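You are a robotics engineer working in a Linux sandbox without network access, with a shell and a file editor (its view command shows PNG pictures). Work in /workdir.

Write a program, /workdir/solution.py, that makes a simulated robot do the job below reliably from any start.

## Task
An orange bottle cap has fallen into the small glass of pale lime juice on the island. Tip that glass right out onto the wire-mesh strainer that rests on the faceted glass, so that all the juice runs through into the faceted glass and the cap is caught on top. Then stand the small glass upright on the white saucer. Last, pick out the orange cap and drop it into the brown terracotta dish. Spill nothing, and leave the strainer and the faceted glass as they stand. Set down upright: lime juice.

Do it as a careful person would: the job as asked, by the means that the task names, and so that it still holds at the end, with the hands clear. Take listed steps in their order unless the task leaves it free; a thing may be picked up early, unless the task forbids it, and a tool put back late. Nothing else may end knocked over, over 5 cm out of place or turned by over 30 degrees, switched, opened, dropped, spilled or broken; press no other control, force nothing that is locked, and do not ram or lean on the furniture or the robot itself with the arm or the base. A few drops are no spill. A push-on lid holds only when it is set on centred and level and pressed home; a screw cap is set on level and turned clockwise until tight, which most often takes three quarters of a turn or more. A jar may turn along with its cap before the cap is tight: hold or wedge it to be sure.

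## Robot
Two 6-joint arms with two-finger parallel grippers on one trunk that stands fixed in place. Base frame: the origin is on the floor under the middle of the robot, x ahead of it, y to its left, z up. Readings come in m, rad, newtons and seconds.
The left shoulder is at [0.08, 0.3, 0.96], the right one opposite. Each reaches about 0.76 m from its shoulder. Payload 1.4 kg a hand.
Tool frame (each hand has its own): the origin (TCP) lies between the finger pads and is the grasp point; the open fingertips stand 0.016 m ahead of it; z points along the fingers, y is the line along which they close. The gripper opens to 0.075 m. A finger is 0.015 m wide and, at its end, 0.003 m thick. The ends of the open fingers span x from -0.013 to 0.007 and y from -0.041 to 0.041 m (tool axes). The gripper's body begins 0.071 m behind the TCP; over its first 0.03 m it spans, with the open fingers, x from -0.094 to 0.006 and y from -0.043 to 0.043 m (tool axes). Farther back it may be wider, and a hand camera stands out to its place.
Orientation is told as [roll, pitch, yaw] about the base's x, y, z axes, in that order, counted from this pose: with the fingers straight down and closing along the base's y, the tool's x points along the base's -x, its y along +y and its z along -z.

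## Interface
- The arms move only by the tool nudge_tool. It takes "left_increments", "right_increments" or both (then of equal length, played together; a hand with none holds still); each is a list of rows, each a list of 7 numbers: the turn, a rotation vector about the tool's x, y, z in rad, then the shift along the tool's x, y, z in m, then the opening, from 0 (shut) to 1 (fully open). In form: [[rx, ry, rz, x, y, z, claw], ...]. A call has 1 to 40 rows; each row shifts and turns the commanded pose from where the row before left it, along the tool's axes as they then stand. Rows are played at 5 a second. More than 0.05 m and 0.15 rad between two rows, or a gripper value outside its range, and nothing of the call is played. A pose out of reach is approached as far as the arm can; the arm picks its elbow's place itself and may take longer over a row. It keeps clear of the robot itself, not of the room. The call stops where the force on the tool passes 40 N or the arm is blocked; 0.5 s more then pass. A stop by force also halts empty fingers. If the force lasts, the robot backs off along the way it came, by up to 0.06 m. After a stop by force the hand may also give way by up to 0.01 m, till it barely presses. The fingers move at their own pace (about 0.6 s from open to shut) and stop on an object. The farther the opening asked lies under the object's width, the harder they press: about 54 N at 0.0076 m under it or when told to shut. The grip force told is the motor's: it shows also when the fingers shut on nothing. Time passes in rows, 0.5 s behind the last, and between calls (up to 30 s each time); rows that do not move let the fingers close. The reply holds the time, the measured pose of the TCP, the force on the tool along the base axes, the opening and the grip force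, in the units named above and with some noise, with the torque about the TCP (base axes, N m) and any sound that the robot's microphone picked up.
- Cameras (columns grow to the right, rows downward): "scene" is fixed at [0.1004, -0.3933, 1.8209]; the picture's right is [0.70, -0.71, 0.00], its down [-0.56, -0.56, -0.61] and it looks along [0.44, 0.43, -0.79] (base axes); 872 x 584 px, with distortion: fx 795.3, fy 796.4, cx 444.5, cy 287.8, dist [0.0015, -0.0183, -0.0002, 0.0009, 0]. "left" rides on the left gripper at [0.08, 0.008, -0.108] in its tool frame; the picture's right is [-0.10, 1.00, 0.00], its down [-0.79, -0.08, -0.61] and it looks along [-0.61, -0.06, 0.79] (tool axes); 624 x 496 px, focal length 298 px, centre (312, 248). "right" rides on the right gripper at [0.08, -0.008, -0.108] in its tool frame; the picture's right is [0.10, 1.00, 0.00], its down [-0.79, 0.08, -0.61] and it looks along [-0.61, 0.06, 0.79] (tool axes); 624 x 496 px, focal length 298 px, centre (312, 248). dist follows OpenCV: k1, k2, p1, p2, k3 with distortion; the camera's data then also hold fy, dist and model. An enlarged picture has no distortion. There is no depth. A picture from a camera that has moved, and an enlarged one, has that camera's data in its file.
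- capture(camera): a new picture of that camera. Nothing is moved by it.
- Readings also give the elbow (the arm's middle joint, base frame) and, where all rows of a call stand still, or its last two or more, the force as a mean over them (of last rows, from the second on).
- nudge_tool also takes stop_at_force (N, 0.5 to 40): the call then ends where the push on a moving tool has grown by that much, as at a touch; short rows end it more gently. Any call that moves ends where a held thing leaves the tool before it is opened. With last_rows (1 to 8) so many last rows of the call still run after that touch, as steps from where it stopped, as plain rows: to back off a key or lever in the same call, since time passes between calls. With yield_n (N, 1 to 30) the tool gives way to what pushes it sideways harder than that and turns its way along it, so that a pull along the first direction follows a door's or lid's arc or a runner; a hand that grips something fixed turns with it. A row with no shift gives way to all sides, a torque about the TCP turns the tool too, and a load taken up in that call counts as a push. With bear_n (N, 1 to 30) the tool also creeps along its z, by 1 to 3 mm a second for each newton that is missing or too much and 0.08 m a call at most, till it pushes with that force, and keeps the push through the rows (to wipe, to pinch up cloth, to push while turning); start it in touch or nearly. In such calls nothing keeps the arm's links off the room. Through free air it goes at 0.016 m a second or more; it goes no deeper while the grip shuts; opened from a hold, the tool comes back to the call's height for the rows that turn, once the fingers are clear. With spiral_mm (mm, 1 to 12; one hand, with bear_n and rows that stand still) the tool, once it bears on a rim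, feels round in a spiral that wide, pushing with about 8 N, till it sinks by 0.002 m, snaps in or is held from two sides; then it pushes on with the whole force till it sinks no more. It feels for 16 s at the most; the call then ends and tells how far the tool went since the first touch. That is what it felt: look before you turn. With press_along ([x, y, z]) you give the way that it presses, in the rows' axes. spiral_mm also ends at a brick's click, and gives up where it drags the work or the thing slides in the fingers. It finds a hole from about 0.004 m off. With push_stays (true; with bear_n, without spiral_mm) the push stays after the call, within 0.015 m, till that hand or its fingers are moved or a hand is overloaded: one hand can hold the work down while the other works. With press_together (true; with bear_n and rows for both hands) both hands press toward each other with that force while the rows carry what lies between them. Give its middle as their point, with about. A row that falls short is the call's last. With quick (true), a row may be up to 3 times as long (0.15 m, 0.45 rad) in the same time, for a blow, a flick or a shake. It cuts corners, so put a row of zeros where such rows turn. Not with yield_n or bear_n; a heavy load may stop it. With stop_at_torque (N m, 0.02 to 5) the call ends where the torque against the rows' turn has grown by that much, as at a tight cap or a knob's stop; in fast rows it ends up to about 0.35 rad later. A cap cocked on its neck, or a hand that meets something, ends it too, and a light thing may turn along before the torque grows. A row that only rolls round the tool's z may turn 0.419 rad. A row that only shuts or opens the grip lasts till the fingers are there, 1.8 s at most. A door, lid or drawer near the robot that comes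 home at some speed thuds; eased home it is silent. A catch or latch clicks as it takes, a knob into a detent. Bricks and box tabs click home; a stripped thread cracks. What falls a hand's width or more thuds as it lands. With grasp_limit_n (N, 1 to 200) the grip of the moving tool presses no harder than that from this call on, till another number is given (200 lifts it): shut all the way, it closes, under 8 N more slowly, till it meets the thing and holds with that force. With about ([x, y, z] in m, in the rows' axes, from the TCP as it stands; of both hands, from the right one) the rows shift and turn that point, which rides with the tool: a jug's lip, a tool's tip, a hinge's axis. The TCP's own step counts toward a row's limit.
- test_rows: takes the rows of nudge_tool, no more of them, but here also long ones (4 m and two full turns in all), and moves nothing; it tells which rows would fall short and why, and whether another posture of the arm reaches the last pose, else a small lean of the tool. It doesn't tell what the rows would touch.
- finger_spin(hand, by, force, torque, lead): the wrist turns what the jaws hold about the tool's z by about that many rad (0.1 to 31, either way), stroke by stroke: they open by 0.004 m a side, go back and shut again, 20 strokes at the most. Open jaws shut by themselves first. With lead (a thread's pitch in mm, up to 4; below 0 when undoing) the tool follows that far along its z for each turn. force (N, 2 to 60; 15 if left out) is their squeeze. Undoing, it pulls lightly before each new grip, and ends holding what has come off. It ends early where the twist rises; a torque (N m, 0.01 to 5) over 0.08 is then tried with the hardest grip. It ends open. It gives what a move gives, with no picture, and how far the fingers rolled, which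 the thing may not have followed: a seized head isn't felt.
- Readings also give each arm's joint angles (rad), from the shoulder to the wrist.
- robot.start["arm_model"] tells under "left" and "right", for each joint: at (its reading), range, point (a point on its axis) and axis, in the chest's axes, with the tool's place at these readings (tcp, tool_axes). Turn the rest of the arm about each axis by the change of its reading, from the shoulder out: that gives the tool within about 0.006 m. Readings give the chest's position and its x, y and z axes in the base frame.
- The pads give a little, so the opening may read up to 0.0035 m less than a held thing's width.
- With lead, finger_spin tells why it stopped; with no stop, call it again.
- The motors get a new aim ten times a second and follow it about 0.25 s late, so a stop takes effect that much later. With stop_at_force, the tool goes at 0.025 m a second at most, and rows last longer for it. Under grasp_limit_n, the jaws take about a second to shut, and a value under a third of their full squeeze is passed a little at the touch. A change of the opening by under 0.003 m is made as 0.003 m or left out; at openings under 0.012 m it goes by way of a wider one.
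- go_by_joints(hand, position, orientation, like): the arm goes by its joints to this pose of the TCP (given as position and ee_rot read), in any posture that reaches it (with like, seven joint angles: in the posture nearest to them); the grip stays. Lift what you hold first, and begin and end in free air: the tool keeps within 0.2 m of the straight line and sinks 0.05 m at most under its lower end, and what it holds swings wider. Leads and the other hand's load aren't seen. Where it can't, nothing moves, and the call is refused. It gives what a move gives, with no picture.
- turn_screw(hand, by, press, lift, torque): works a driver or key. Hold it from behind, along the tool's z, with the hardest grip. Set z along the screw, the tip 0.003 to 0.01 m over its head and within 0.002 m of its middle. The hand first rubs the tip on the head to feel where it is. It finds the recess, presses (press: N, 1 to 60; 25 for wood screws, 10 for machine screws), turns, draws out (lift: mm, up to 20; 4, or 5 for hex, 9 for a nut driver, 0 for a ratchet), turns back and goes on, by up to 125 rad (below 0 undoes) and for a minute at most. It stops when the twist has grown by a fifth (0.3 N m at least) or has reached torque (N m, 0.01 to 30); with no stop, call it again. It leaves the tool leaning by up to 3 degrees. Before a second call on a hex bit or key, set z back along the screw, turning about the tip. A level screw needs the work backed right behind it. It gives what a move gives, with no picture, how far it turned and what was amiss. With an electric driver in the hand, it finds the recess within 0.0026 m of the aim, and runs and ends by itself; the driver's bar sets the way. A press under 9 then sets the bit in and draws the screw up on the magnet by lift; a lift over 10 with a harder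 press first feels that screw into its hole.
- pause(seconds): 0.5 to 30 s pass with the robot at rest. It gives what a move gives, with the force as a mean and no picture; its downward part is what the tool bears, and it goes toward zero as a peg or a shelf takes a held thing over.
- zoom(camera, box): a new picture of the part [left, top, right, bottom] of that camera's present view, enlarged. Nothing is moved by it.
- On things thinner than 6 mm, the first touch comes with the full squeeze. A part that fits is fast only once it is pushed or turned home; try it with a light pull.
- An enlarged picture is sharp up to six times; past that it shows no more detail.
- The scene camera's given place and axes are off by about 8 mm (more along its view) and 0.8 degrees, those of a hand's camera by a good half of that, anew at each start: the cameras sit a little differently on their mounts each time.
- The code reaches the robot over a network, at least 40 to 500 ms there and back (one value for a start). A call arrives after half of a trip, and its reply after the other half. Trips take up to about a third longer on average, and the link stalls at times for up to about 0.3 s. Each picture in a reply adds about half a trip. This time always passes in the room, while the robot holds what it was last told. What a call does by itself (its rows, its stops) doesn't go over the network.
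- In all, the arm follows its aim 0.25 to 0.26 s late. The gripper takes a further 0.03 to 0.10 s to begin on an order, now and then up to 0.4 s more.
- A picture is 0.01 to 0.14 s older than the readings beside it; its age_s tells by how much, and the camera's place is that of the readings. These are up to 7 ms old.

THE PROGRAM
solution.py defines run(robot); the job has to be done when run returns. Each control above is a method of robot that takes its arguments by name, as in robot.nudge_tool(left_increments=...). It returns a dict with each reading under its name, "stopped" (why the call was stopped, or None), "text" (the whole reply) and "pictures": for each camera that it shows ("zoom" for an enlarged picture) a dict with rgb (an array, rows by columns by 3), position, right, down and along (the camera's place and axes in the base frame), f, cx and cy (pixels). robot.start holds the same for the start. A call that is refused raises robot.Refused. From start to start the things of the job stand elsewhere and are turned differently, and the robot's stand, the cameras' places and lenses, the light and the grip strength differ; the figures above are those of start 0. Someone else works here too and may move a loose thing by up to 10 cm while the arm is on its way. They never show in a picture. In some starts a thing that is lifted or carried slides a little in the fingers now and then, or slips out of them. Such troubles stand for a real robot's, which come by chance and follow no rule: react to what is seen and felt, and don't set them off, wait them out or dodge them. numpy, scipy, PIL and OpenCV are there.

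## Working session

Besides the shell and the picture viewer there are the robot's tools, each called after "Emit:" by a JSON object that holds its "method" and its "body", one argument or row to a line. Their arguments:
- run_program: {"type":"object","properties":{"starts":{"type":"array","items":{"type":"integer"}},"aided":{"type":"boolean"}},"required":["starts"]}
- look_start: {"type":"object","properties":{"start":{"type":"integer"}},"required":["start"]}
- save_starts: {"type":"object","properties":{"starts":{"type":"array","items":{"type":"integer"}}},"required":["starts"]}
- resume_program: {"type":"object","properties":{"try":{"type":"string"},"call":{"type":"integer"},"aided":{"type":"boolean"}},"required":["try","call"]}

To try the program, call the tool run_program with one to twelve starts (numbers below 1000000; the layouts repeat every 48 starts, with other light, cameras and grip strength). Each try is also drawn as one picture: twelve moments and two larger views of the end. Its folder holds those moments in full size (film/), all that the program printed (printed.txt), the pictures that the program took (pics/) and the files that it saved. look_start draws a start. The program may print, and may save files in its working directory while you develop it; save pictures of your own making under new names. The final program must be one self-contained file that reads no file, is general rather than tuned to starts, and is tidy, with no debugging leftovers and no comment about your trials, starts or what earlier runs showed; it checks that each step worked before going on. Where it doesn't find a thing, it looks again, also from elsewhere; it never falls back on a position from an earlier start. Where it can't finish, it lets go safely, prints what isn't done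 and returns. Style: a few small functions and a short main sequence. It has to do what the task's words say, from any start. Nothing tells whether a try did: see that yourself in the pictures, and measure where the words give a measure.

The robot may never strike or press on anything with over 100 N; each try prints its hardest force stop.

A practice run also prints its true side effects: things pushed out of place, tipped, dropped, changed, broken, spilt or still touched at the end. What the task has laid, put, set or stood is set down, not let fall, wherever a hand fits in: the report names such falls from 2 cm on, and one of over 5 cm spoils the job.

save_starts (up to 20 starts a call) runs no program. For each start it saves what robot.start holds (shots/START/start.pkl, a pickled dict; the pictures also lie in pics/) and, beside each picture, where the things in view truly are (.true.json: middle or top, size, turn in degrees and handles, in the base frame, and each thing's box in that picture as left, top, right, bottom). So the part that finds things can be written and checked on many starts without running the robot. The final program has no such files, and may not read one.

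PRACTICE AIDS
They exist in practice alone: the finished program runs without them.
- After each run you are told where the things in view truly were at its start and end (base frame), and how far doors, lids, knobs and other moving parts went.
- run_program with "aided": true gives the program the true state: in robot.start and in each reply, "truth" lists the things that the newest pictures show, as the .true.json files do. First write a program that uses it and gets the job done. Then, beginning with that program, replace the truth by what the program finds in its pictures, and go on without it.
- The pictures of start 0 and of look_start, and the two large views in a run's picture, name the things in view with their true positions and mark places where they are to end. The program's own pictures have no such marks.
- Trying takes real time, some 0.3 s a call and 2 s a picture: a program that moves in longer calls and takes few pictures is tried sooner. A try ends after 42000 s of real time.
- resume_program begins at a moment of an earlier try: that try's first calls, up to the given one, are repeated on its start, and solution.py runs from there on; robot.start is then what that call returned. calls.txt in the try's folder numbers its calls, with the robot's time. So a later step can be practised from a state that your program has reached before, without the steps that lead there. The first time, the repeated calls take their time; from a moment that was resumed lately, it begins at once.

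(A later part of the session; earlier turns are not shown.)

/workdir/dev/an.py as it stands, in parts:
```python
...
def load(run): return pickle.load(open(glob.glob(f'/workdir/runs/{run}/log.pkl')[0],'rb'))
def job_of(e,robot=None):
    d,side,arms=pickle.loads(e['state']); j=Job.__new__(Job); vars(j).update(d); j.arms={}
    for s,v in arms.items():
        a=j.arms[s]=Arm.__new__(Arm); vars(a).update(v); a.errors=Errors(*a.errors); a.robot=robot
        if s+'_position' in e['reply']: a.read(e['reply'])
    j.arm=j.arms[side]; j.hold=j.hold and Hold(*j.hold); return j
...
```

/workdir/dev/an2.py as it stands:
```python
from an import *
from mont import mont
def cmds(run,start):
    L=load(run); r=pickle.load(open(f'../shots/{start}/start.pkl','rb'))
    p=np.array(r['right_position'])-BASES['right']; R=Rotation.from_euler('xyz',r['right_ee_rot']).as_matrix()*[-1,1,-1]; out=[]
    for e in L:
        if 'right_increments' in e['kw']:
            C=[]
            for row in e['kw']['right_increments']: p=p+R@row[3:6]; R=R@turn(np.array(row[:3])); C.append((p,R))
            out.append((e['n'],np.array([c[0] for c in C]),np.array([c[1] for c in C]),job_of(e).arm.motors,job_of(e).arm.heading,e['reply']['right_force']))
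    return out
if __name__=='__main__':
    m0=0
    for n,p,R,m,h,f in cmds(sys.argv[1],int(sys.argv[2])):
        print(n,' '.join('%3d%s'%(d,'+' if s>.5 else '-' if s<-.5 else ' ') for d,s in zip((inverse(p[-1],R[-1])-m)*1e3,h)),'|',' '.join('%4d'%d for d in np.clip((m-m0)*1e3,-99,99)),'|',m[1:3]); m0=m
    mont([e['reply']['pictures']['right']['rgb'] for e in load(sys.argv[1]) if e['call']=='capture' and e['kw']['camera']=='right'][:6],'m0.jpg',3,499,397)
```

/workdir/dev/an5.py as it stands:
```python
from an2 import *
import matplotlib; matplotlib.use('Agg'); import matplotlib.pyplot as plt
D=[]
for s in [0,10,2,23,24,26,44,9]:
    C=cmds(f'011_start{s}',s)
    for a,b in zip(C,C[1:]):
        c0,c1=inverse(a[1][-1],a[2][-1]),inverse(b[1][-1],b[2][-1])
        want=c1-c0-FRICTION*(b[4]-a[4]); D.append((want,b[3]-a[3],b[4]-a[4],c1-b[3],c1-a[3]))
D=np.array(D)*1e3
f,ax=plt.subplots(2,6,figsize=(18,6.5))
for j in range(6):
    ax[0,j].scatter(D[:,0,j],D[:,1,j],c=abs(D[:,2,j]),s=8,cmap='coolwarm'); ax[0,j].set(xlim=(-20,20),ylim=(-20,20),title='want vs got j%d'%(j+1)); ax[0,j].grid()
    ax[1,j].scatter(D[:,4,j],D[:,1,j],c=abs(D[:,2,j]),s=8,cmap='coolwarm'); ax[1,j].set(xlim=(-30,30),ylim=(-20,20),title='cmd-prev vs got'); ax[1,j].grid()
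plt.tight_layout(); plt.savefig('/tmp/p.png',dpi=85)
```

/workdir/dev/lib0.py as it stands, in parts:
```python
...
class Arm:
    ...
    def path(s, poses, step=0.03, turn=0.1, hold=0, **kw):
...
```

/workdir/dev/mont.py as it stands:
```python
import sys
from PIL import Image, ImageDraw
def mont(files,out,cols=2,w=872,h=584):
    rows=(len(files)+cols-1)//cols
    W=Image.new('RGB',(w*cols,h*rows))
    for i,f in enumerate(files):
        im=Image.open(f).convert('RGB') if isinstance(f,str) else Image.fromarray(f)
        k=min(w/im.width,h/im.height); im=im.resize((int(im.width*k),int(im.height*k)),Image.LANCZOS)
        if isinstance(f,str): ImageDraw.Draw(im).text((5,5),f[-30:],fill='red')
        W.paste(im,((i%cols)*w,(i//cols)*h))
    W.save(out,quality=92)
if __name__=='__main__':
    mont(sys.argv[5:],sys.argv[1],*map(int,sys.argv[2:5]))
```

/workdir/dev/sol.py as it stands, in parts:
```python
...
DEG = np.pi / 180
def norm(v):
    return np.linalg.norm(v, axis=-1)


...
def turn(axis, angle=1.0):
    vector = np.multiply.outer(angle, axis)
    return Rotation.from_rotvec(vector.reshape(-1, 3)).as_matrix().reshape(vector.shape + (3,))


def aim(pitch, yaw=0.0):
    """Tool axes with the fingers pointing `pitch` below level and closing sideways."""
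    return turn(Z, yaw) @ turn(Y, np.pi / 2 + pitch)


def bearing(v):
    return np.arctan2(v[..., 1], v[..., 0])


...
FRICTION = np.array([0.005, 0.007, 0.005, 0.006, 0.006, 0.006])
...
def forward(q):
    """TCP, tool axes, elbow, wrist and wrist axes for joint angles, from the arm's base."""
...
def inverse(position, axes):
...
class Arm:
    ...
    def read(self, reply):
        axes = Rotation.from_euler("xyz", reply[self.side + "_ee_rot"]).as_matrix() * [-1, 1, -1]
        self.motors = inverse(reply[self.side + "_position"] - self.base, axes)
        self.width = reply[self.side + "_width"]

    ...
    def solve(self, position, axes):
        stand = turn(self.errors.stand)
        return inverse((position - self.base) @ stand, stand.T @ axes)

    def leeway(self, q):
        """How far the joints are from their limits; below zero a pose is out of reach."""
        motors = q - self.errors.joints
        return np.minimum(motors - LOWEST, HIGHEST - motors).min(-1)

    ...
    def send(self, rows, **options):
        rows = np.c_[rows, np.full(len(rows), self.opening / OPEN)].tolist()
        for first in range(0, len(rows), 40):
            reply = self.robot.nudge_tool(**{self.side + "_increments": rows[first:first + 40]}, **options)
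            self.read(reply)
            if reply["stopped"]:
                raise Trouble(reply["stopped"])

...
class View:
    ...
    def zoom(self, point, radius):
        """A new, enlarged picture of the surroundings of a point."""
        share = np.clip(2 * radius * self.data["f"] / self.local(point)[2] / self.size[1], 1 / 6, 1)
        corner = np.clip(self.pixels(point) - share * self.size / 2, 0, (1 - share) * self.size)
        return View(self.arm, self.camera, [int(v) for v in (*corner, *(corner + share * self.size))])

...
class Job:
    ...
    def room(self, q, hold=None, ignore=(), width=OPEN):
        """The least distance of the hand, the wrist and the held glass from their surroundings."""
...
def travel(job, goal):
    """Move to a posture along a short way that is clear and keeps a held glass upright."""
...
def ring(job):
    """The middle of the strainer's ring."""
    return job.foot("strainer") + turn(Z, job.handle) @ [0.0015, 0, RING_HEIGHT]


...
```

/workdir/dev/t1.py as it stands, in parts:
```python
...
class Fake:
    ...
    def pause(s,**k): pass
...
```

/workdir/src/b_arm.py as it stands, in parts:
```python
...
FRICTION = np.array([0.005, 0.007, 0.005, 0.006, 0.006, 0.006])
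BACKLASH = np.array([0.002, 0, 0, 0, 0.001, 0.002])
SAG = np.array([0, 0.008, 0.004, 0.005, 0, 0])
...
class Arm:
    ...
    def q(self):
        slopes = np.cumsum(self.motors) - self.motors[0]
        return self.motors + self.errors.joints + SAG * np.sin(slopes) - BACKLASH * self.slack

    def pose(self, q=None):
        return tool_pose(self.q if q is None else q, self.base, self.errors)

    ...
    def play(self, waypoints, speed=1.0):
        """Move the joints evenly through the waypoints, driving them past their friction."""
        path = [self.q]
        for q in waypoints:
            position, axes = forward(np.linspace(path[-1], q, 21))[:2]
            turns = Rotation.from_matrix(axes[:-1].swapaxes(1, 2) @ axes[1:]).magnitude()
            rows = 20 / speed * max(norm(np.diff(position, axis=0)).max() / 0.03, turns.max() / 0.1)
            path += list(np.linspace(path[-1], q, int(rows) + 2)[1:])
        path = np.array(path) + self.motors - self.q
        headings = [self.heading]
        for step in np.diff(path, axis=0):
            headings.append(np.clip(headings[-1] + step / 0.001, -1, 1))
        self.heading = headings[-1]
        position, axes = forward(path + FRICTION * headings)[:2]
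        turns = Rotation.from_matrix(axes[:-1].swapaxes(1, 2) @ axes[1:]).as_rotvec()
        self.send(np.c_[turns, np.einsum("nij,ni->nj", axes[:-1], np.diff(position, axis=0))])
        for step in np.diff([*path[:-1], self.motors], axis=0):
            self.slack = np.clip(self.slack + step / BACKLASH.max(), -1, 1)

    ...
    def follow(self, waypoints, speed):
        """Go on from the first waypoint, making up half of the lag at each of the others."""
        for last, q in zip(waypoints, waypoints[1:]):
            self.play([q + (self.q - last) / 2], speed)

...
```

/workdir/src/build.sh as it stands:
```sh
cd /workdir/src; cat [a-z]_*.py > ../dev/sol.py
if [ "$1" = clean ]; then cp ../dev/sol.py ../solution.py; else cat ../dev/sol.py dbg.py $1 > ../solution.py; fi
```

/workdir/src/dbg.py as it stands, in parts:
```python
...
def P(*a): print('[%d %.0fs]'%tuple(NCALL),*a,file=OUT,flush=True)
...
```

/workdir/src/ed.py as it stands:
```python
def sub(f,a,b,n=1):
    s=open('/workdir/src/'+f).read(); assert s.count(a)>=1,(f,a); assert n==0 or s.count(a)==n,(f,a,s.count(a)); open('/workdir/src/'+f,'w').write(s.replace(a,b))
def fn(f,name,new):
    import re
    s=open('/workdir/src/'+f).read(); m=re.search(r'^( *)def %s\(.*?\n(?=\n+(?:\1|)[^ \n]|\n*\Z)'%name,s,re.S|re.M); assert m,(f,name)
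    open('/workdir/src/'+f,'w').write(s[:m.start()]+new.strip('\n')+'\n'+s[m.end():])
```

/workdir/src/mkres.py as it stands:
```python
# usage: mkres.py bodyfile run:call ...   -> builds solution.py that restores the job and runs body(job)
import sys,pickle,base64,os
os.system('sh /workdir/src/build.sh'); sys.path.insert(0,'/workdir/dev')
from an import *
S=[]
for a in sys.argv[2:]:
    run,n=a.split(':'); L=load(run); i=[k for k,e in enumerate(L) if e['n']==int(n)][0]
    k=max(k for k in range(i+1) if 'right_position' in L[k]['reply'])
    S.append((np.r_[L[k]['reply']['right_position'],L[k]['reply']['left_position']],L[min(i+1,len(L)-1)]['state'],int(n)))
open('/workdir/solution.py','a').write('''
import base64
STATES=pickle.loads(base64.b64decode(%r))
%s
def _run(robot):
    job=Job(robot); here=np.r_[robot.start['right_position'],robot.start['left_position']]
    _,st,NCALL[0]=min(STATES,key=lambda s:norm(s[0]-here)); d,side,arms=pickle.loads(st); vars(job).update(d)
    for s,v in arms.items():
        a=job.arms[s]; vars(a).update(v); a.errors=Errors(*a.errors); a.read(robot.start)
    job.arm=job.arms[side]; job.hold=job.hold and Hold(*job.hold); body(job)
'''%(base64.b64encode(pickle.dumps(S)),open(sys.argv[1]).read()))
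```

```bash
cd /workdir/dev; cat > plot.py <<'E'
import numpy as np,cv2
def scatter(x,y,c,xl,yl,title,S=260):
    im=np.full((S,S,3),255,np.uint8)
    for v in range(-100,101,5):
        k=200 if v else 90; u=int(S/2+v/xl*S/2); cv2.line(im,(u,0),(u,S),(k,k,k)); u=int(S/2-v/yl*S/2); cv2.line(im,(0,u),(S,u),(k,k,k))
    for a,b,k in zip(x,y,c):
        if abs(a)<xl and abs(b)<yl: cv2.circle(im,(int(S/2+a/xl*S/2),int(S/2-b/yl*S/2)),2,(0,0,255) if k else (255,0,0),-1)
    cv2.putText(im,title,(3,14),0,0.45,(0,100,0)); cv2.rectangle(im,(0,0),(S,S),0,2); return im
E
python3 - <<'E'
s=open('an5.py').read().replace("import matplotlib; matplotlib.use('Agg'); import matplotlib.pyplot as plt","from plot import *")
s=s[:s.index('f,ax')]+'''cv2.imwrite('/tmp/p.png',np.vstack([np.hstack([scatter(D[:,k,j],D[:,1,j],abs(D[:,2,j])>100,25,25,t+' j%d'%(j+1)) for j in range(6)]) for k,t in[(0,'want/got'),(4,'cmd-prev/got')]]))'''
open('an5.py','w').write(s)
E
python3 an5.py
```

```text
(no output)
```

View /tmp/p.png

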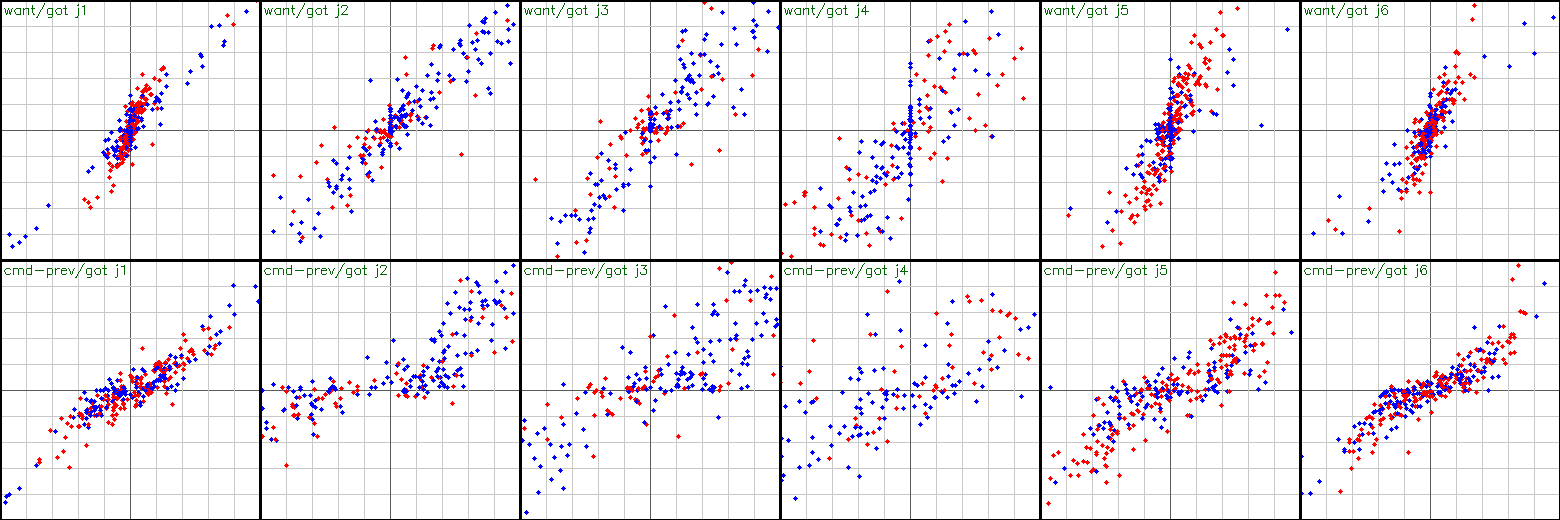

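```bash
cd /workdir/src; cat > body2.py <<'E'
def body(job):
    global FRICTION
    arm=job.arm
    goal=arm.solve(ring(job)+0.05*Z,aim(45*DEG,bearing(ring(job)-arm.base)))
    travel(job,goal)
    def step(d,n=1):
        p,R=forward(np.linspace(arm.motors,arm.motors+d,n+1))[:2]
        arm.send(np.c_[Rotation.from_matrix(R[:-1].swapaxes(1,2)@R[1:]).as_rotvec(),np.einsum("nij,ni->nj",R[:-1],np.diff(p,axis=0))])
    rng=np.random.default_rng(0)
    for s in (1,-1,-1,1):
        step(s*np.array([.05,.03,-.03,-.03,.05,.05]),3)
        for t in (0.5,1,2,4): arm.read(arm.robot.pause(seconds=t))
    for s in [1]*14+[-1]*28+[1]*14: step(np.full(6,0.002*s)*[1,-1,-1,-1,1,1])
    for k in range(5):
        step(rng.normal(size=6)*0.01)
        p,R=forward(arm.motors+np.outer([0,1,-.9,.8,-.7,.6,-.5,.4,-.3,.2,-.1,0],np.full(6,0.014)*[1,1,-1,1,1,1]))[:2]
        arm.send(np.c_[Rotation.from_matrix(R[:-1].swapaxes(1,2)@R[1:]).as_rotvec(),np.einsum("nij,ni->nj",R[:-1],np.diff(p,axis=0))])
E
python3 mkres.py body2.py 011_start9:84
```

```text
(no output)
```

Emit:
{"method": "resume_program", "body": {
  "try": "011_start9",
  "call": 84
}}

```text
start 9: the program ran to its end; ended at 274 s after 87 calls; force stops 0; side effects: none; picture: runs/013_start9/film.png
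truly, at the start (base frame, m): lime juice glass middle [0.532, -0.257, 0.957], turned -90.0 degrees; faceted glass middle [0.564, -0.164, 0.966], turned -82.0 degrees; salt saucer top [0.702, -0.33, 0.927], turned 92.0 degrees; bottle cap middle [0.532, -0.257, 0.938], turned -90.0 degrees; terracotta dish middle [0.633, 0.253, 0.94], turned 30.0 degrees; tea strainer middle [0.603, -0.134, 1.012], turned -143.0 degrees; saucer middle [0.702, -0.33, 0.931], turned 92.0 degrees; right middle island unit door middle [0.5, -0.201, 0.513], turned to 0.0 degrees (shut 0.0, open 108.0)
truly, at the end (base frame, m): lime juice glass middle [0.702, -0.331, 0.963], turned -108.0 degrees; faceted glass middle [0.564, -0.164, 0.966], turned -82.0 degrees; salt saucer top [0.702, -0.33, 0.927], turned 92.0 degrees; bottle cap middle [0.571, -0.157, 0.998], turned -140.0 degrees; terracotta dish middle [0.633, 0.253, 0.94], turned 30.0 degrees; tea strainer middle [0.604, -0.135, 1.012], turned -142.0 degrees; saucer middle [0.702, -0.33, 0.931], turned 92.0 degrees; shaker cap middle [0.939, -0.222, 1.006], turned -90.0 degrees; shaker strainer top middle [0.939, -0.222, 0.958], turned -90.0 degrees
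truly, parts that move: right middle island unit door turns from 0 (shut) to 108 (open) degrees: 0 at the start, 0 to 0 on the way, 0 at the end
```

```bash
cd /workdir/dev; cat > an6.py <<'E'
from an2 import *
C=cmds('011_start9',9); p,R=C[-1][1][-1],C[-1][2][-1]
m0=None
for e in load(sys.argv[1]):
    for row in e['kw'].get('right_increments',[]): p=p+R@row[3:6]; R=R@turn(np.array(row[:3]))
    m=job_of(e).arm.motors; c=inverse(p,R)
    if m0 is not None: print(e['call'][0],len(e['kw'].get('right_increments',[])),*['%5.1f'%d for d in (c-m)*1e3])
    m0=m
E
python3 an6.py 013_start9
```

```text
n 3   4.8   8.8  -2.2 -11.7   8.3   8.4
p 0   4.5   9.3  -3.5 -11.0   8.1   8.2
p 0   4.5   9.3  -3.5 -11.0   8.1   8.2
p 0   4.5   9.3  -3.5 -11.0   8.1   8.2
p 0   4.5   9.3  -3.5 -11.0   8.1   8.2
n 3  -2.4 -13.5   4.1   5.2  -6.6  -2.6
p 0  -2.4 -16.5   9.6   0.8  -6.6  -2.6
p 0  -2.4 -16.5   9.6   0.8  -6.6  -2.6
p 0  -2.4 -16.5   9.6   0.8  -6.6  -2.6
p 0  -2.4 -16.5   9.6   0.8  -6.6  -2.6
n 3  -2.5 -17.5  10.2   1.7  -2.6  -2.7
p 0  -2.5 -17.3   9.5   2.2  -2.6  -2.7
p 0  -2.5 -17.3   9.5   2.2  -2.6  -2.7
p 0  -2.5 -17.3   9.5   2.2  -2.6  -2.7
p 0  -2.5 -17.3   9.5   2.2  -2.6  -2.7
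n 3   3.2  10.6 -14.3  -4.3   3.9   6.6
p 0   3.4  10.6 -14.3  -4.3   4.7   7.5
p 0   3.4  10.6 -14.3  -4.3   4.7   7.5
p 0   3.4  10.6 -14.3  -4.3   4.7   7.5
p 0   3.4  10.6 -14.3  -4.3   4.7   7.5
n 1   5.2   2.1   9.1 -11.2   6.1   8.4
n 1   4.1   2.8   2.9  -2.6   1.9   3.7
n 1   5.0  -1.6   7.0 -10.3   3.9   5.6
n 1   6.5  -4.7   6.2  -9.5   8.9   6.5
n 1   5.2  -4.4   0.9  -3.4   6.1   7.5
n 1   6.4  -7.3   7.2 -10.7   9.0  10.4
n 1   4.8  -7.7   3.0  -3.0   7.9   4.0
n 1   4.9 -11.1   3.4  -8.1   8.6   4.6
n 1   6.5 -11.7   5.4  -9.5   9.6   5.6
n 1   5.9 -14.1   6.4  -8.0   9.8   0.8
n 1   4.5 -15.6   4.6  -8.8   7.6   4.6
n 1   3.3 -14.3   1.2  -7.7   7.4   6.4
n 1   5.6 -13.4  -1.7  -5.6   8.2   2.4
n 1   5.1 -13.8  -3.6  -7.4   7.8   4.0
n 1   4.9 -10.6  -2.5  -4.7   7.6   2.0
n 1   3.3  -8.0  -1.4  -0.4   6.5   1.1
n 1   3.3  -6.9   2.9  -6.8   6.1   0.4
n 1   2.0  -3.1  -5.1   3.4   3.1  -2.5
n 1  -0.9  -2.8  -0.4  -0.6  -1.5  -5.2
n 1  -1.1  -0.4   1.0   1.7   2.9  -1.0
n 1  -2.7   2.1   0.1  -0.9   1.0  -2.1
n 1  -4.2   2.7   2.1   0.5   0.3  -0.9
n 1  -2.4   4.1   4.0   1.1   0.7  -4.6
n 1  -2.6   6.5  -2.3  -2.9  -1.1  -4.7
n 1  -4.5  10.3  -3.6   2.5  -3.1  -6.7
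n 1  -3.3   4.6   1.9  -7.3   0.2   0.8
n 1  -2.6   7.8  -3.2   2.7  -2.7  -2.2
n 1  -2.7   3.6   6.5 -10.9  -4.0  -3.6
n 1  -2.3   7.9  -0.3  -0.4  -2.4  -3.8
n 1  -2.3   7.1   4.5  -5.3  -1.7  -2.9
n 1  -0.9   9.1  -1.8   0.9   0.6  -2.4
n 1  -2.9  13.6  -7.4   6.9  -1.3  -4.4
n 1  -2.4  10.1   0.3  -2.3  -3.4   1.5
n 1  -4.1  12.3  -3.5   0.4  -5.2  -0.2
n 1  -3.7  13.5  -2.6   2.2  -7.0  -1.9
n 1  -1.1  13.0  -3.3   0.3  -1.4  -4.2
n 1  -0.5  12.8  -3.9   1.9   3.1   0.4
n 1  -1.7  11.3   0.1  -1.5   0.2  -0.0
n 1  -2.5  14.2  -3.3   2.9  -1.1  -1.1
n 1  -1.3  17.8  -7.6   6.6  -2.0  -2.9
n 1  -3.5  14.6  -0.1  -0.8  -4.2   1.3
n 1  -2.2  16.8  -3.1   2.9  -1.2  -0.5
n 1  -0.5  12.5  -1.8  -2.1   0.6   1.4
n 1   0.5   7.1  -4.0   2.5   2.3   4.1
n 1   1.4   2.3   3.4  -8.2   4.5   5.3
n 1   3.7   2.5   2.3  -9.3   9.2   9.0
n 1   2.5   2.1  -1.0  -5.2   4.9   2.8
n 1   4.4  -0.9  -0.1  -5.1   6.7   3.1
n 1   5.4  -0.9  -5.5  -3.8   9.4   5.8
n 1   5.5  -3.6   1.0  -7.5  10.0   6.9
n 1   4.7  -7.5   1.7 -12.1   6.0   2.9
n 1   6.2 -10.5   6.2 -12.5   8.9   4.4
n 1   6.8 -11.3   4.3 -10.8  10.4   6.7
n 1   3.2  -9.9  -2.2  -0.6   0.6   2.8
n 1   4.9 -11.7  -2.5  -3.4   4.4   4.5
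n 1   6.1 -14.8  -0.2  -8.6   7.3   7.3
n 1   4.0 -12.9   4.7  -5.4   1.7   8.4
n 11   1.2  -5.6   1.0  -3.9   2.2   1.1
n 1   5.5   4.2  -7.1  -4.8  -0.1   2.3
n 11   1.7   5.0 -10.1   7.4   4.8   3.2
n 1  -2.1  -1.2 -10.4  -3.1   1.8   0.2
n 11   1.6  -2.6   4.5  -9.7   6.3   2.8
n 1   3.1  10.4  -2.7   2.4   1.5   3.2
n 11   2.5   4.1   2.5  -5.5   5.4   2.1
n 1   4.3   5.7  -5.6  -5.7   1.2   2.5
n 11   0.4  -2.0   1.1  -4.6   0.6   1.8
```

```bash
cd /workdir/dev; cat > an7.py <<'E'
from an2 import *
for s in [0,10,2,23,24,26,44,9]:
    C=cmds(f'011_start{s}',s); L={e['n']:job_of(e).hold for e in load(f'011_start{s}')}
    M=np.array([c[3] for c in C]); E=np.array([inverse(c[1][-1],c[2][-1]) for c in C])-M; d=np.diff(M,axis=0); E=E[1:]*1e3; M=M[1:]
    H=np.array([c[4] for c in C])[1:]; free=np.array([not L[c[0]] for c in C])[1:]; r=norm(forward(M)[3][:,:2]); o=''
    for j in range(6):
        k=free&(abs(d[:,j])>0.01)&(abs(H[:,j])>.9)&(np.sign(d[:,j])==np.sign(H[:,j])); A=np.c_[np.ones(k.sum()),H[k,j]]
        if j==1: A=np.c_[A,H[k,j]*(r[k]-0.35)*10]
        x=np.linalg.lstsq(A,E[k,j],rcond=None)[0]; o+=' | %s s%.1f'%(x,(E[k,j]-A@x).std())
    print(s,o)
E
python3 an7.py
```

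```text
0  | [0.8 6.1] s1.2 | [-1.9 13.   3.2] s3.5 | [-3.2  8.2] s6.9 | [ 1.9 10.9] s4.4 | [0.1 3.1] s2.5 | [0.1 5.2] s1.4
10  | [-0.3  3.5] s0.7 | [-4.  14.9  6.7] s4.4 | [-1.3  8.1] s8.2 | [2.2 6.2] s6.4 | [0.3 4.5] s2.3 | [1.8 4.3] s1.8
2  | [0.1 3.5] s2.2 | [-3.3  8.6  0.1] s5.1 | [1.7 6.7] s6.2 | [-4.6  5.9] s4.7 | [-0.2  4.9] s3.0 | [-3.1  6.8] s1.9
23  | [0.1 4.5] s2.2 | [-2.2 10.6  2.5] s3.8 | [-2.   6.8] s8.4 | [2.4 6.4] s5.5 | [-0.7  5. ] s3.3 | [-0.1  3.5] s3.4
24  | [-0.7  4.4] s2.5 | [-1.4 13.7  5.2] s2.5 | [-5.4  8. ] s5.4 | [2.7 7.9] s5.8 | [0.4 3.5] s3.8 | [1.8 7.3] s2.4
26  | [1.6 4.2] s2.5 | [-2.2 11.7  4.6] s4.1 | [-1.2  7.8] s8.8 | [ 2.7 11.2] s6.6 | [0.8 4.6] s4.4 | [0.9 5.2] s1.8
44  | [1.  3.1] s2.0 | [-5.6  8.3  0.9] s2.9 | [1.4 6.8] s6.7 | [1.4 6.3] s7.0 | [1.1 4. ] s2.3 | [-0.7  4.9] s3.3
9  | [0.7 3.4] s0.8 | [-1.5 11.7  3.6] s3.0 | [0.3 7.7] s4.9 | [-4.2  5.5] s5.7 | [1.7 5.8] s2.7 | [-0.3  3.6] s3.9
```

```bash
cd /workdir/src; python3 - <<'E'
from ed import *
sub('b_arm.py','step / 0.001, -1','step / RAMP, -1'); sub('b_arm.py','BACKLASH = ','RAMP = 0.001\nBACKLASH = ')
E
cat > body2.py <<'E'
def body(job):
    global FRICTION,RAMP
    arm=job.arm
    def g(h,pitch,dx): return arm.solve(ring(job)+h*Z+dx*X,aim(pitch*DEG,bearing(ring(job)-arm.base)))
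    travel(job,g(0.07,45,0)); F0=FRICTION; F1=np.array([3.3,11,6,5.5,3.5,4])/1000
    def err(q): return (arm.pose()[0]-arm.pose(q)[0])@turn(Z,q[0])*1000
    for name,FRICTION,RAMP,gain,wrist in [('A',F0,.001,1,0),('B',F1,.003,1,0),('C',F1,.0015,.5,0),('D',F1,.003,.6,0),('E',F1,.003,.7,1)]:
        E=[]
        for k,(pitch,dx) in enumerate([(45,0),(55,0),(38,0.1),(50,0.04),(70,-0.07),(35,0.12),(60,-0.03),(45,0.07)]):
            arm.play([g(0.09,pitch,dx)+[0.03*(-1)**k,0,0,0,0,0]]); q=g(0.06,pitch,dx); arm.play([q],0.4); e=[err(q)]
            for i in range(4):
                d=q-arm.q
                if wrist and i>0:
                    J=(arm.pose(arm.q+0.001*np.eye(6))[0]-arm.pose()[0]).T/0.001*[0,0,.5,1,1,0]
                    d=J.T@np.linalg.solve(J@J.T+0.03**2*np.eye(3),arm.pose(q)[0]-arm.pose()[0])*[0,0,.5,1,1,0]
                arm.play([arm.q+(gain if i else 1)*d],0.4); e.append(err(q))
            q2=g(0.04,pitch,dx); arm.follow([q,q2],0.2); e.append(err(q2)); E.append(e)
        E=np.array(E); P(name,*np.sqrt((E**2).mean(0)),'last mean',E[:,-1].mean(0))
E
python3 mkres.py body2.py 011_start9:84
```

```text
(no output)
```

Emit:
{"method": "resume_program", "body": {
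  "try": "011_start9",
  "call": 84
}}

```text
start 9: the program ran to its end; ended at 300 s after 122 calls; force stops 0; side effects: none; picture: runs/014_start9/film.png
truly, at the start (base frame, m): lime juice glass middle [0.532, -0.257, 0.957], turned -90.0 degrees; faceted glass middle [0.564, -0.164, 0.966], turned -82.0 degrees; salt saucer top [0.702, -0.33, 0.927], turned 92.0 degrees; bottle cap middle [0.532, -0.257, 0.938], turned -90.0 degrees; terracotta dish middle [0.633, 0.253, 0.94], turned 30.0 degrees; tea strainer middle [0.603, -0.134, 1.012], turned -143.0 degrees; saucer middle [0.702, -0.33, 0.931], turned 92.0 degrees; right middle island unit door middle [0.5, -0.201, 0.513], turned to 0.0 degrees (shut 0.0, open 108.0)
truly, at the end (base frame, m): lime juice glass middle [0.702, -0.331, 0.963], turned -108.0 degrees; faceted glass middle [0.564, -0.164, 0.966], turned -82.0 degrees; salt saucer top [0.702, -0.33, 0.927], turned 92.0 degrees; bottle cap middle [0.574, -0.156, 0.998], turned -136.0 degrees; terracotta dish middle [0.633, 0.253, 0.94], turned 30.0 degrees; tea strainer middle [0.606, -0.134, 1.012], turned -142.0 degrees; saucer middle [0.702, -0.33, 0.931], turned 92.0 degrees; shaker cap middle [0.939, -0.222, 1.006], turned -90.0 degrees; shaker strainer top middle [0.939, -0.222, 0.958], turned -90.0 degrees; martini glass middle [0.945, -0.396, 1.003], turned 70.0 degrees
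truly, parts that move: right middle island unit door turns from 0 (shut) to 108 (open) degrees: 0 at the start, 0 to 0 on the way, 0 at the end
CRASH <run_path>.Trouble: stopped in row 4 (right hand): the arm was blocked; the commanded pose is now the measured one
```

```bash
cd /workdir/dev; cat ../runs/014_start9/dbg.txt
```

```text
[141 226s] A [ 5.7  1.8 15.1] [ 3.8  2.2 12.8] [1.2 1.7 7.2] [1.5 1.4 7.2] [1.2 0.9 5.5] [3.1 1.  4.6] last mean [-1.4  0.   3.5]
[197 289s] B [8.2 2.4 7.6] [5.4 1.  6.9] [4.2 2.1 4.9] [2.8 0.9 4.8] [1.7 2.  9.7] [3.  0.7 9.3] last mean [-1.2  0.2  2. ]
[206 300s] REPLY stopped in row 4 (right hand): the arm was blocked; the commanded pose is now the measured one ['stops so far: 1', 'stopped in row 4 (right hand): the arm was blocked; the commanded pose is now the measured one'] ['_run_code', '_run', 'body', 'play']
[206 300s] Traceback (most recent call last):
  File "solution.py", line 750, in run
    try: _run(Proxy(robot))
         ~~~~^^^^^^^^^^^^^^
  File "solution.py", line 780, in _run
    job.arm=job.arms[side]; job.hold=job.hold and Hold(*job.hold); body(job)
                                                                   ~~~~^^^^^
  File "solution.py", line 765, in body
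    arm.play([g(0.09,pitch,dx)+[0.03*(-1)**k,0,0,0,0,0]]); q=g(0.06,pitch,dx); arm.play([q],0.4); e=[err(q)]
                                                                               ~~~~~~~~^^^^^^^^^
  File "solution.py", line 174, in play
    self.send(np.c_[turns, np.einsum("nij,ni->nj", axes[:-1], np.diff(position, axis=0))])
    ~~~~~~~~~^^^^^^^^^^^^^^^^^^^^^^^^^^^^^^^^^^^^^^^^^^^^^^^^^^^^^^^^^^^^^^^^^^^^^^^^^^^^^
  File "solution.py", line 184, in send
    raise Trouble(reply["stopped"])
<run_path>.Trouble: stopped in row 4 (right hand): the arm was blocked; the commanded pose is now the measured one
```

```bash
cd /workdir/dev; python3 - <<'E'
from an import *
L=load('014_start9'); j=job_of(L[-1]); arm=j.arm
def g(h,pitch,dx): return arm.solve(ring(j)+h*Z+dx*X,aim(pitch*DEG,bearing(ring(j)-arm.base)))
for p,dx in [(45,0),(55,0),(38,0.1),(50,0.04),(70,-0.07),(35,0.12),(60,-0.03),(45,0.07)]: print(p,dx,round(arm.leeway(g(.06,p,dx)),2),round(j.room(g(.04,p,dx)),3))
for e in L[-12:]:
    j=job_of(e); p,R=j.arm.pose(); print(e['n'],(p-ring(j))*1e3,round(np.arcsin(-R[2,2])/DEG),j.arm.motors.round(2).tolist(),e['reply']['right_force'])
print(np.array(j.arm.errors.joints)*1e3)
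E
```

```text
45 0 0.41 0.025
55 0 -0.25 0.023
38 0.1 -0.25 0.022
50 0.04 -0.25 0.018
70 -0.07 -0.33 0.031
35 0.12 -0.25 0.01
60 -0.03 -0.25 0.024
45 0.07 -0.25 0.012
195 [48.5 -4.2 46.2] 45 [0.22, 0.91, 0.33, 1.14, -0.04, -0.03] [0.3, 0.1, -2.7]
196 [47.4 -4.3 52.4] 44 [0.22, 0.91, 0.31, 1.16, -0.04, -0.03] [3.2, 0.6, 3.1]
197 [56.4 -3.9 43.2] 44 [0.22, 0.97, 0.24, 1.16, -0.04, -0.02] [-0.2, -0.2, 2.9]
198 [-3.5 16.2 48.2] 53 [0.28, 0.87, 0.3, 1.36, -0.01, 0.0] [18.8, 5.7, 12.7]
199 [ 2.9  5.7 58.7] 51 [0.27, 0.84, 0.33, 1.32, -0.01, 0.0] [17.5, 5.2, 13.3]
200 [ 4.8 -1.1 65.5] 50 [0.25, 0.82, 0.35, 1.3, -0.01, -0.0] [17.6, 5.0, 13.3]
201 [ 4.4  0.2 65.5] 50 [0.25, 0.82, 0.35, 1.3, -0.01, -0.0] [18.2, 5.3, 13.4]
202 [ 4.4  0.2 65.5] 50 [0.25, 0.82, 0.35, 1.3, -0.01, -0.0] [18.2, 5.1, 13.4]
203 [ 4.4  0.2 65.5] 50 [0.25, 0.82, 0.35, 1.3, -0.01, -0.0] [18.8, 6.1, 14.0]
204 [14.8  3.  71.6] 47 [0.25, 0.83, 0.34, 1.25, -0.01, -0.0] [20.0, 4.3, 15.8]
205 [14.8  2.9 71.6] 47 [0.25, 0.83, 0.34, 1.25, -0.01, -0.0] [17.9, 5.6, 15.4]
206 [12.   2.8 68.8] 48 [0.26, 0.84, 0.32, 1.28, -0.01, -0.0] [3.1, 1.2, 3.5]
[ -0.1   4.3  -8.8 -37.1  10.    1.7]
```

```bash
cd /workdir/src; python3 - <<'E'
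from ed import *
sub('body2.py','[(45,0),(55,0),(38,0.1),(50,0.04),(70,-0.07),(35,0.12),(60,-0.03),(45,0.07)]','[(45,0),(35,0.075),(40,0.04),(55,-0.05),(62,-0.1),(33,0.09),(50,-0.03),(42,0.025)]')
sub('body2.py',"            arm.play([g(0.09,pitch,dx)+","            assert arm.leeway(g(0.06,pitch,dx))>0\n            arm.play([g(0.08,pitch,dx-0.03)+")
import sys; sys.path.insert(0,'../dev')
from an import *
L=load('014_start9'); j=job_of(L[-1]); arm=j.arm
def g(h,pitch,dx): return arm.solve(ring(j)+h*Z+dx*X,aim(pitch*DEG,bearing(ring(j)-arm.base)))
for p,dx in [(45,0),(35,0.075),(40,0.04),(55,-0.05),(62,-0.1),(33,0.09),(50,-0.03),(42,0.025)]: print(p,dx,round(arm.leeway(g(.06,p,dx)),2),round(j.room(g(.04,p,dx)),3))
E
python3 mkres.py body2.py 011_start9:84
```

```text
45 0 0.41 0.025
35 0.075 0.19 0.023
40 0.04 0.29 0.023
55 -0.05 0.21 0.025
62 -0.1 0.09 0.049
33 0.09 0.11 0.016
50 -0.03 0.35 0.025
42 0.025 0.34 0.026
```

Emit:
{"method": "resume_program", "body": {
  "try": "011_start9",
  "call": 84
}}

```text
start 9: the program ran to its end; ended at 480 s after 281 calls; force stops 0; side effects: none; picture: runs/015_start9/film.png
truly, at the start (base frame, m): lime juice glass middle [0.532, -0.257, 0.957], turned -90.0 degrees; faceted glass middle [0.564, -0.164, 0.966], turned -82.0 degrees; salt saucer top [0.702, -0.33, 0.927], turned 92.0 degrees; bottle cap middle [0.532, -0.257, 0.938], turned -90.0 degrees; terracotta dish middle [0.633, 0.253, 0.94], turned 30.0 degrees; tea strainer middle [0.603, -0.134, 1.012], turned -143.0 degrees; saucer middle [0.702, -0.33, 0.931], turned 92.0 degrees; right middle island unit door middle [0.5, -0.201, 0.513], turned to 0.0 degrees (shut 0.0, open 108.0)
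truly, at the end (base frame, m): lime juice glass middle [0.702, -0.331, 0.963], turned -108.0 degrees; faceted glass middle [0.564, -0.164, 0.966], turned -82.0 degrees; salt saucer top [0.702, -0.33, 0.927], turned 92.0 degrees; bottle cap middle [0.571, -0.157, 0.998], turned -140.0 degrees; terracotta dish middle [0.633, 0.253, 0.94], turned 30.0 degrees; tea strainer middle [0.604, -0.135, 1.012], turned -142.0 degrees; saucer middle [0.702, -0.33, 0.931], turned 92.0 degrees; shaker cap middle [0.939, -0.222, 1.006], turned -90.0 degrees; shaker strainer top middle [0.939, -0.222, 0.958], turned -90.0 degrees; martini glass middle [0.945, -0.396, 1.003], turned 70.0 degrees
truly, parts that move: right middle island unit door turns from 0 (shut) to 108 (open) degrees: 0 at the start, 0 to 0 on the way, 0 at the end
```

```bash
cd /workdir/dev; cat ../runs/015_start9/dbg.txt
```

```text
[141 225s] A [2.1 0.6 2.1] [1.6 0.8 1.9] [1.  0.5 2.1] [1.3 0.8 2.9] [1.2 1.  2.1] [1.2 0.5 2.7] last mean [ 1.  -0.1 -1.8]
[197 289s] B [1.5 2.2 2.2] [1.2 0.9 2.2] [1.5 1.2 3.7] [0.8 1.  4.2] [1.1 0.5 3.5] [0.9 0.5 2. ] last mean [0.3 0.  1.3]
[253 353s] C [2.  2.1 2.9] [2.  0.7 2.6] [1.  0.8 1.2] [0.7 0.5 1.3] [0.8 0.6 2.1] [0.8 0.4 1. ] last mean [ 0.4 -0.1 -0.1]
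[309 416s] D [1.7 1.6 1.9] [1.4 0.6 1.6] [1.4 0.5 1.7] [0.6 1.  2.4] [0.5 1.  1.9] [0.7 0.7 1. ] last mean [ 0.2  0.1 -0. ]
[365 480s] E [2.2 1.9 2.9] [1.7 0.8 1.6] [1.2 0.6 1.6] [0.7 0.5 2.1] [0.4 0.3 1. ] [0.7 0.6 1.8] last mean [ 0.4 -0.1 -0.4]
```

```bash
cd /workdir/dev; cat > col.py <<'E'
import cv2,numpy as np,glob,sys
from mont import mont
from PIL import Image
F=sorted(glob.glob('../runs/012_start9/pics/*zoom.png'))[-3:]+['../runs/012_start9/pics/116_scene.png']+[sorted(glob.glob(f'../runs/011_start{s}/pics/*zoom.png'))[3] for s in (2,24)]
out=[]
for f in F:
    im=np.array(Image.open(f).convert('RGB')); r,g,b=np.moveaxis(cv2.GaussianBlur(im,(0,0),1).astype(float),-1,0)
    v=np.minimum(np.minimum(r-1.35*g,(g-1.45*b)),1.5*(g-0.3*r))
    o=im.copy(); o[v>5]=(0,120,255); o[v>15]=(0,255,0); out.append(o)
mont(out,'/tmp/m.jpg',3,520,360)
E
python3 col.py
```

```text
(no output)
```

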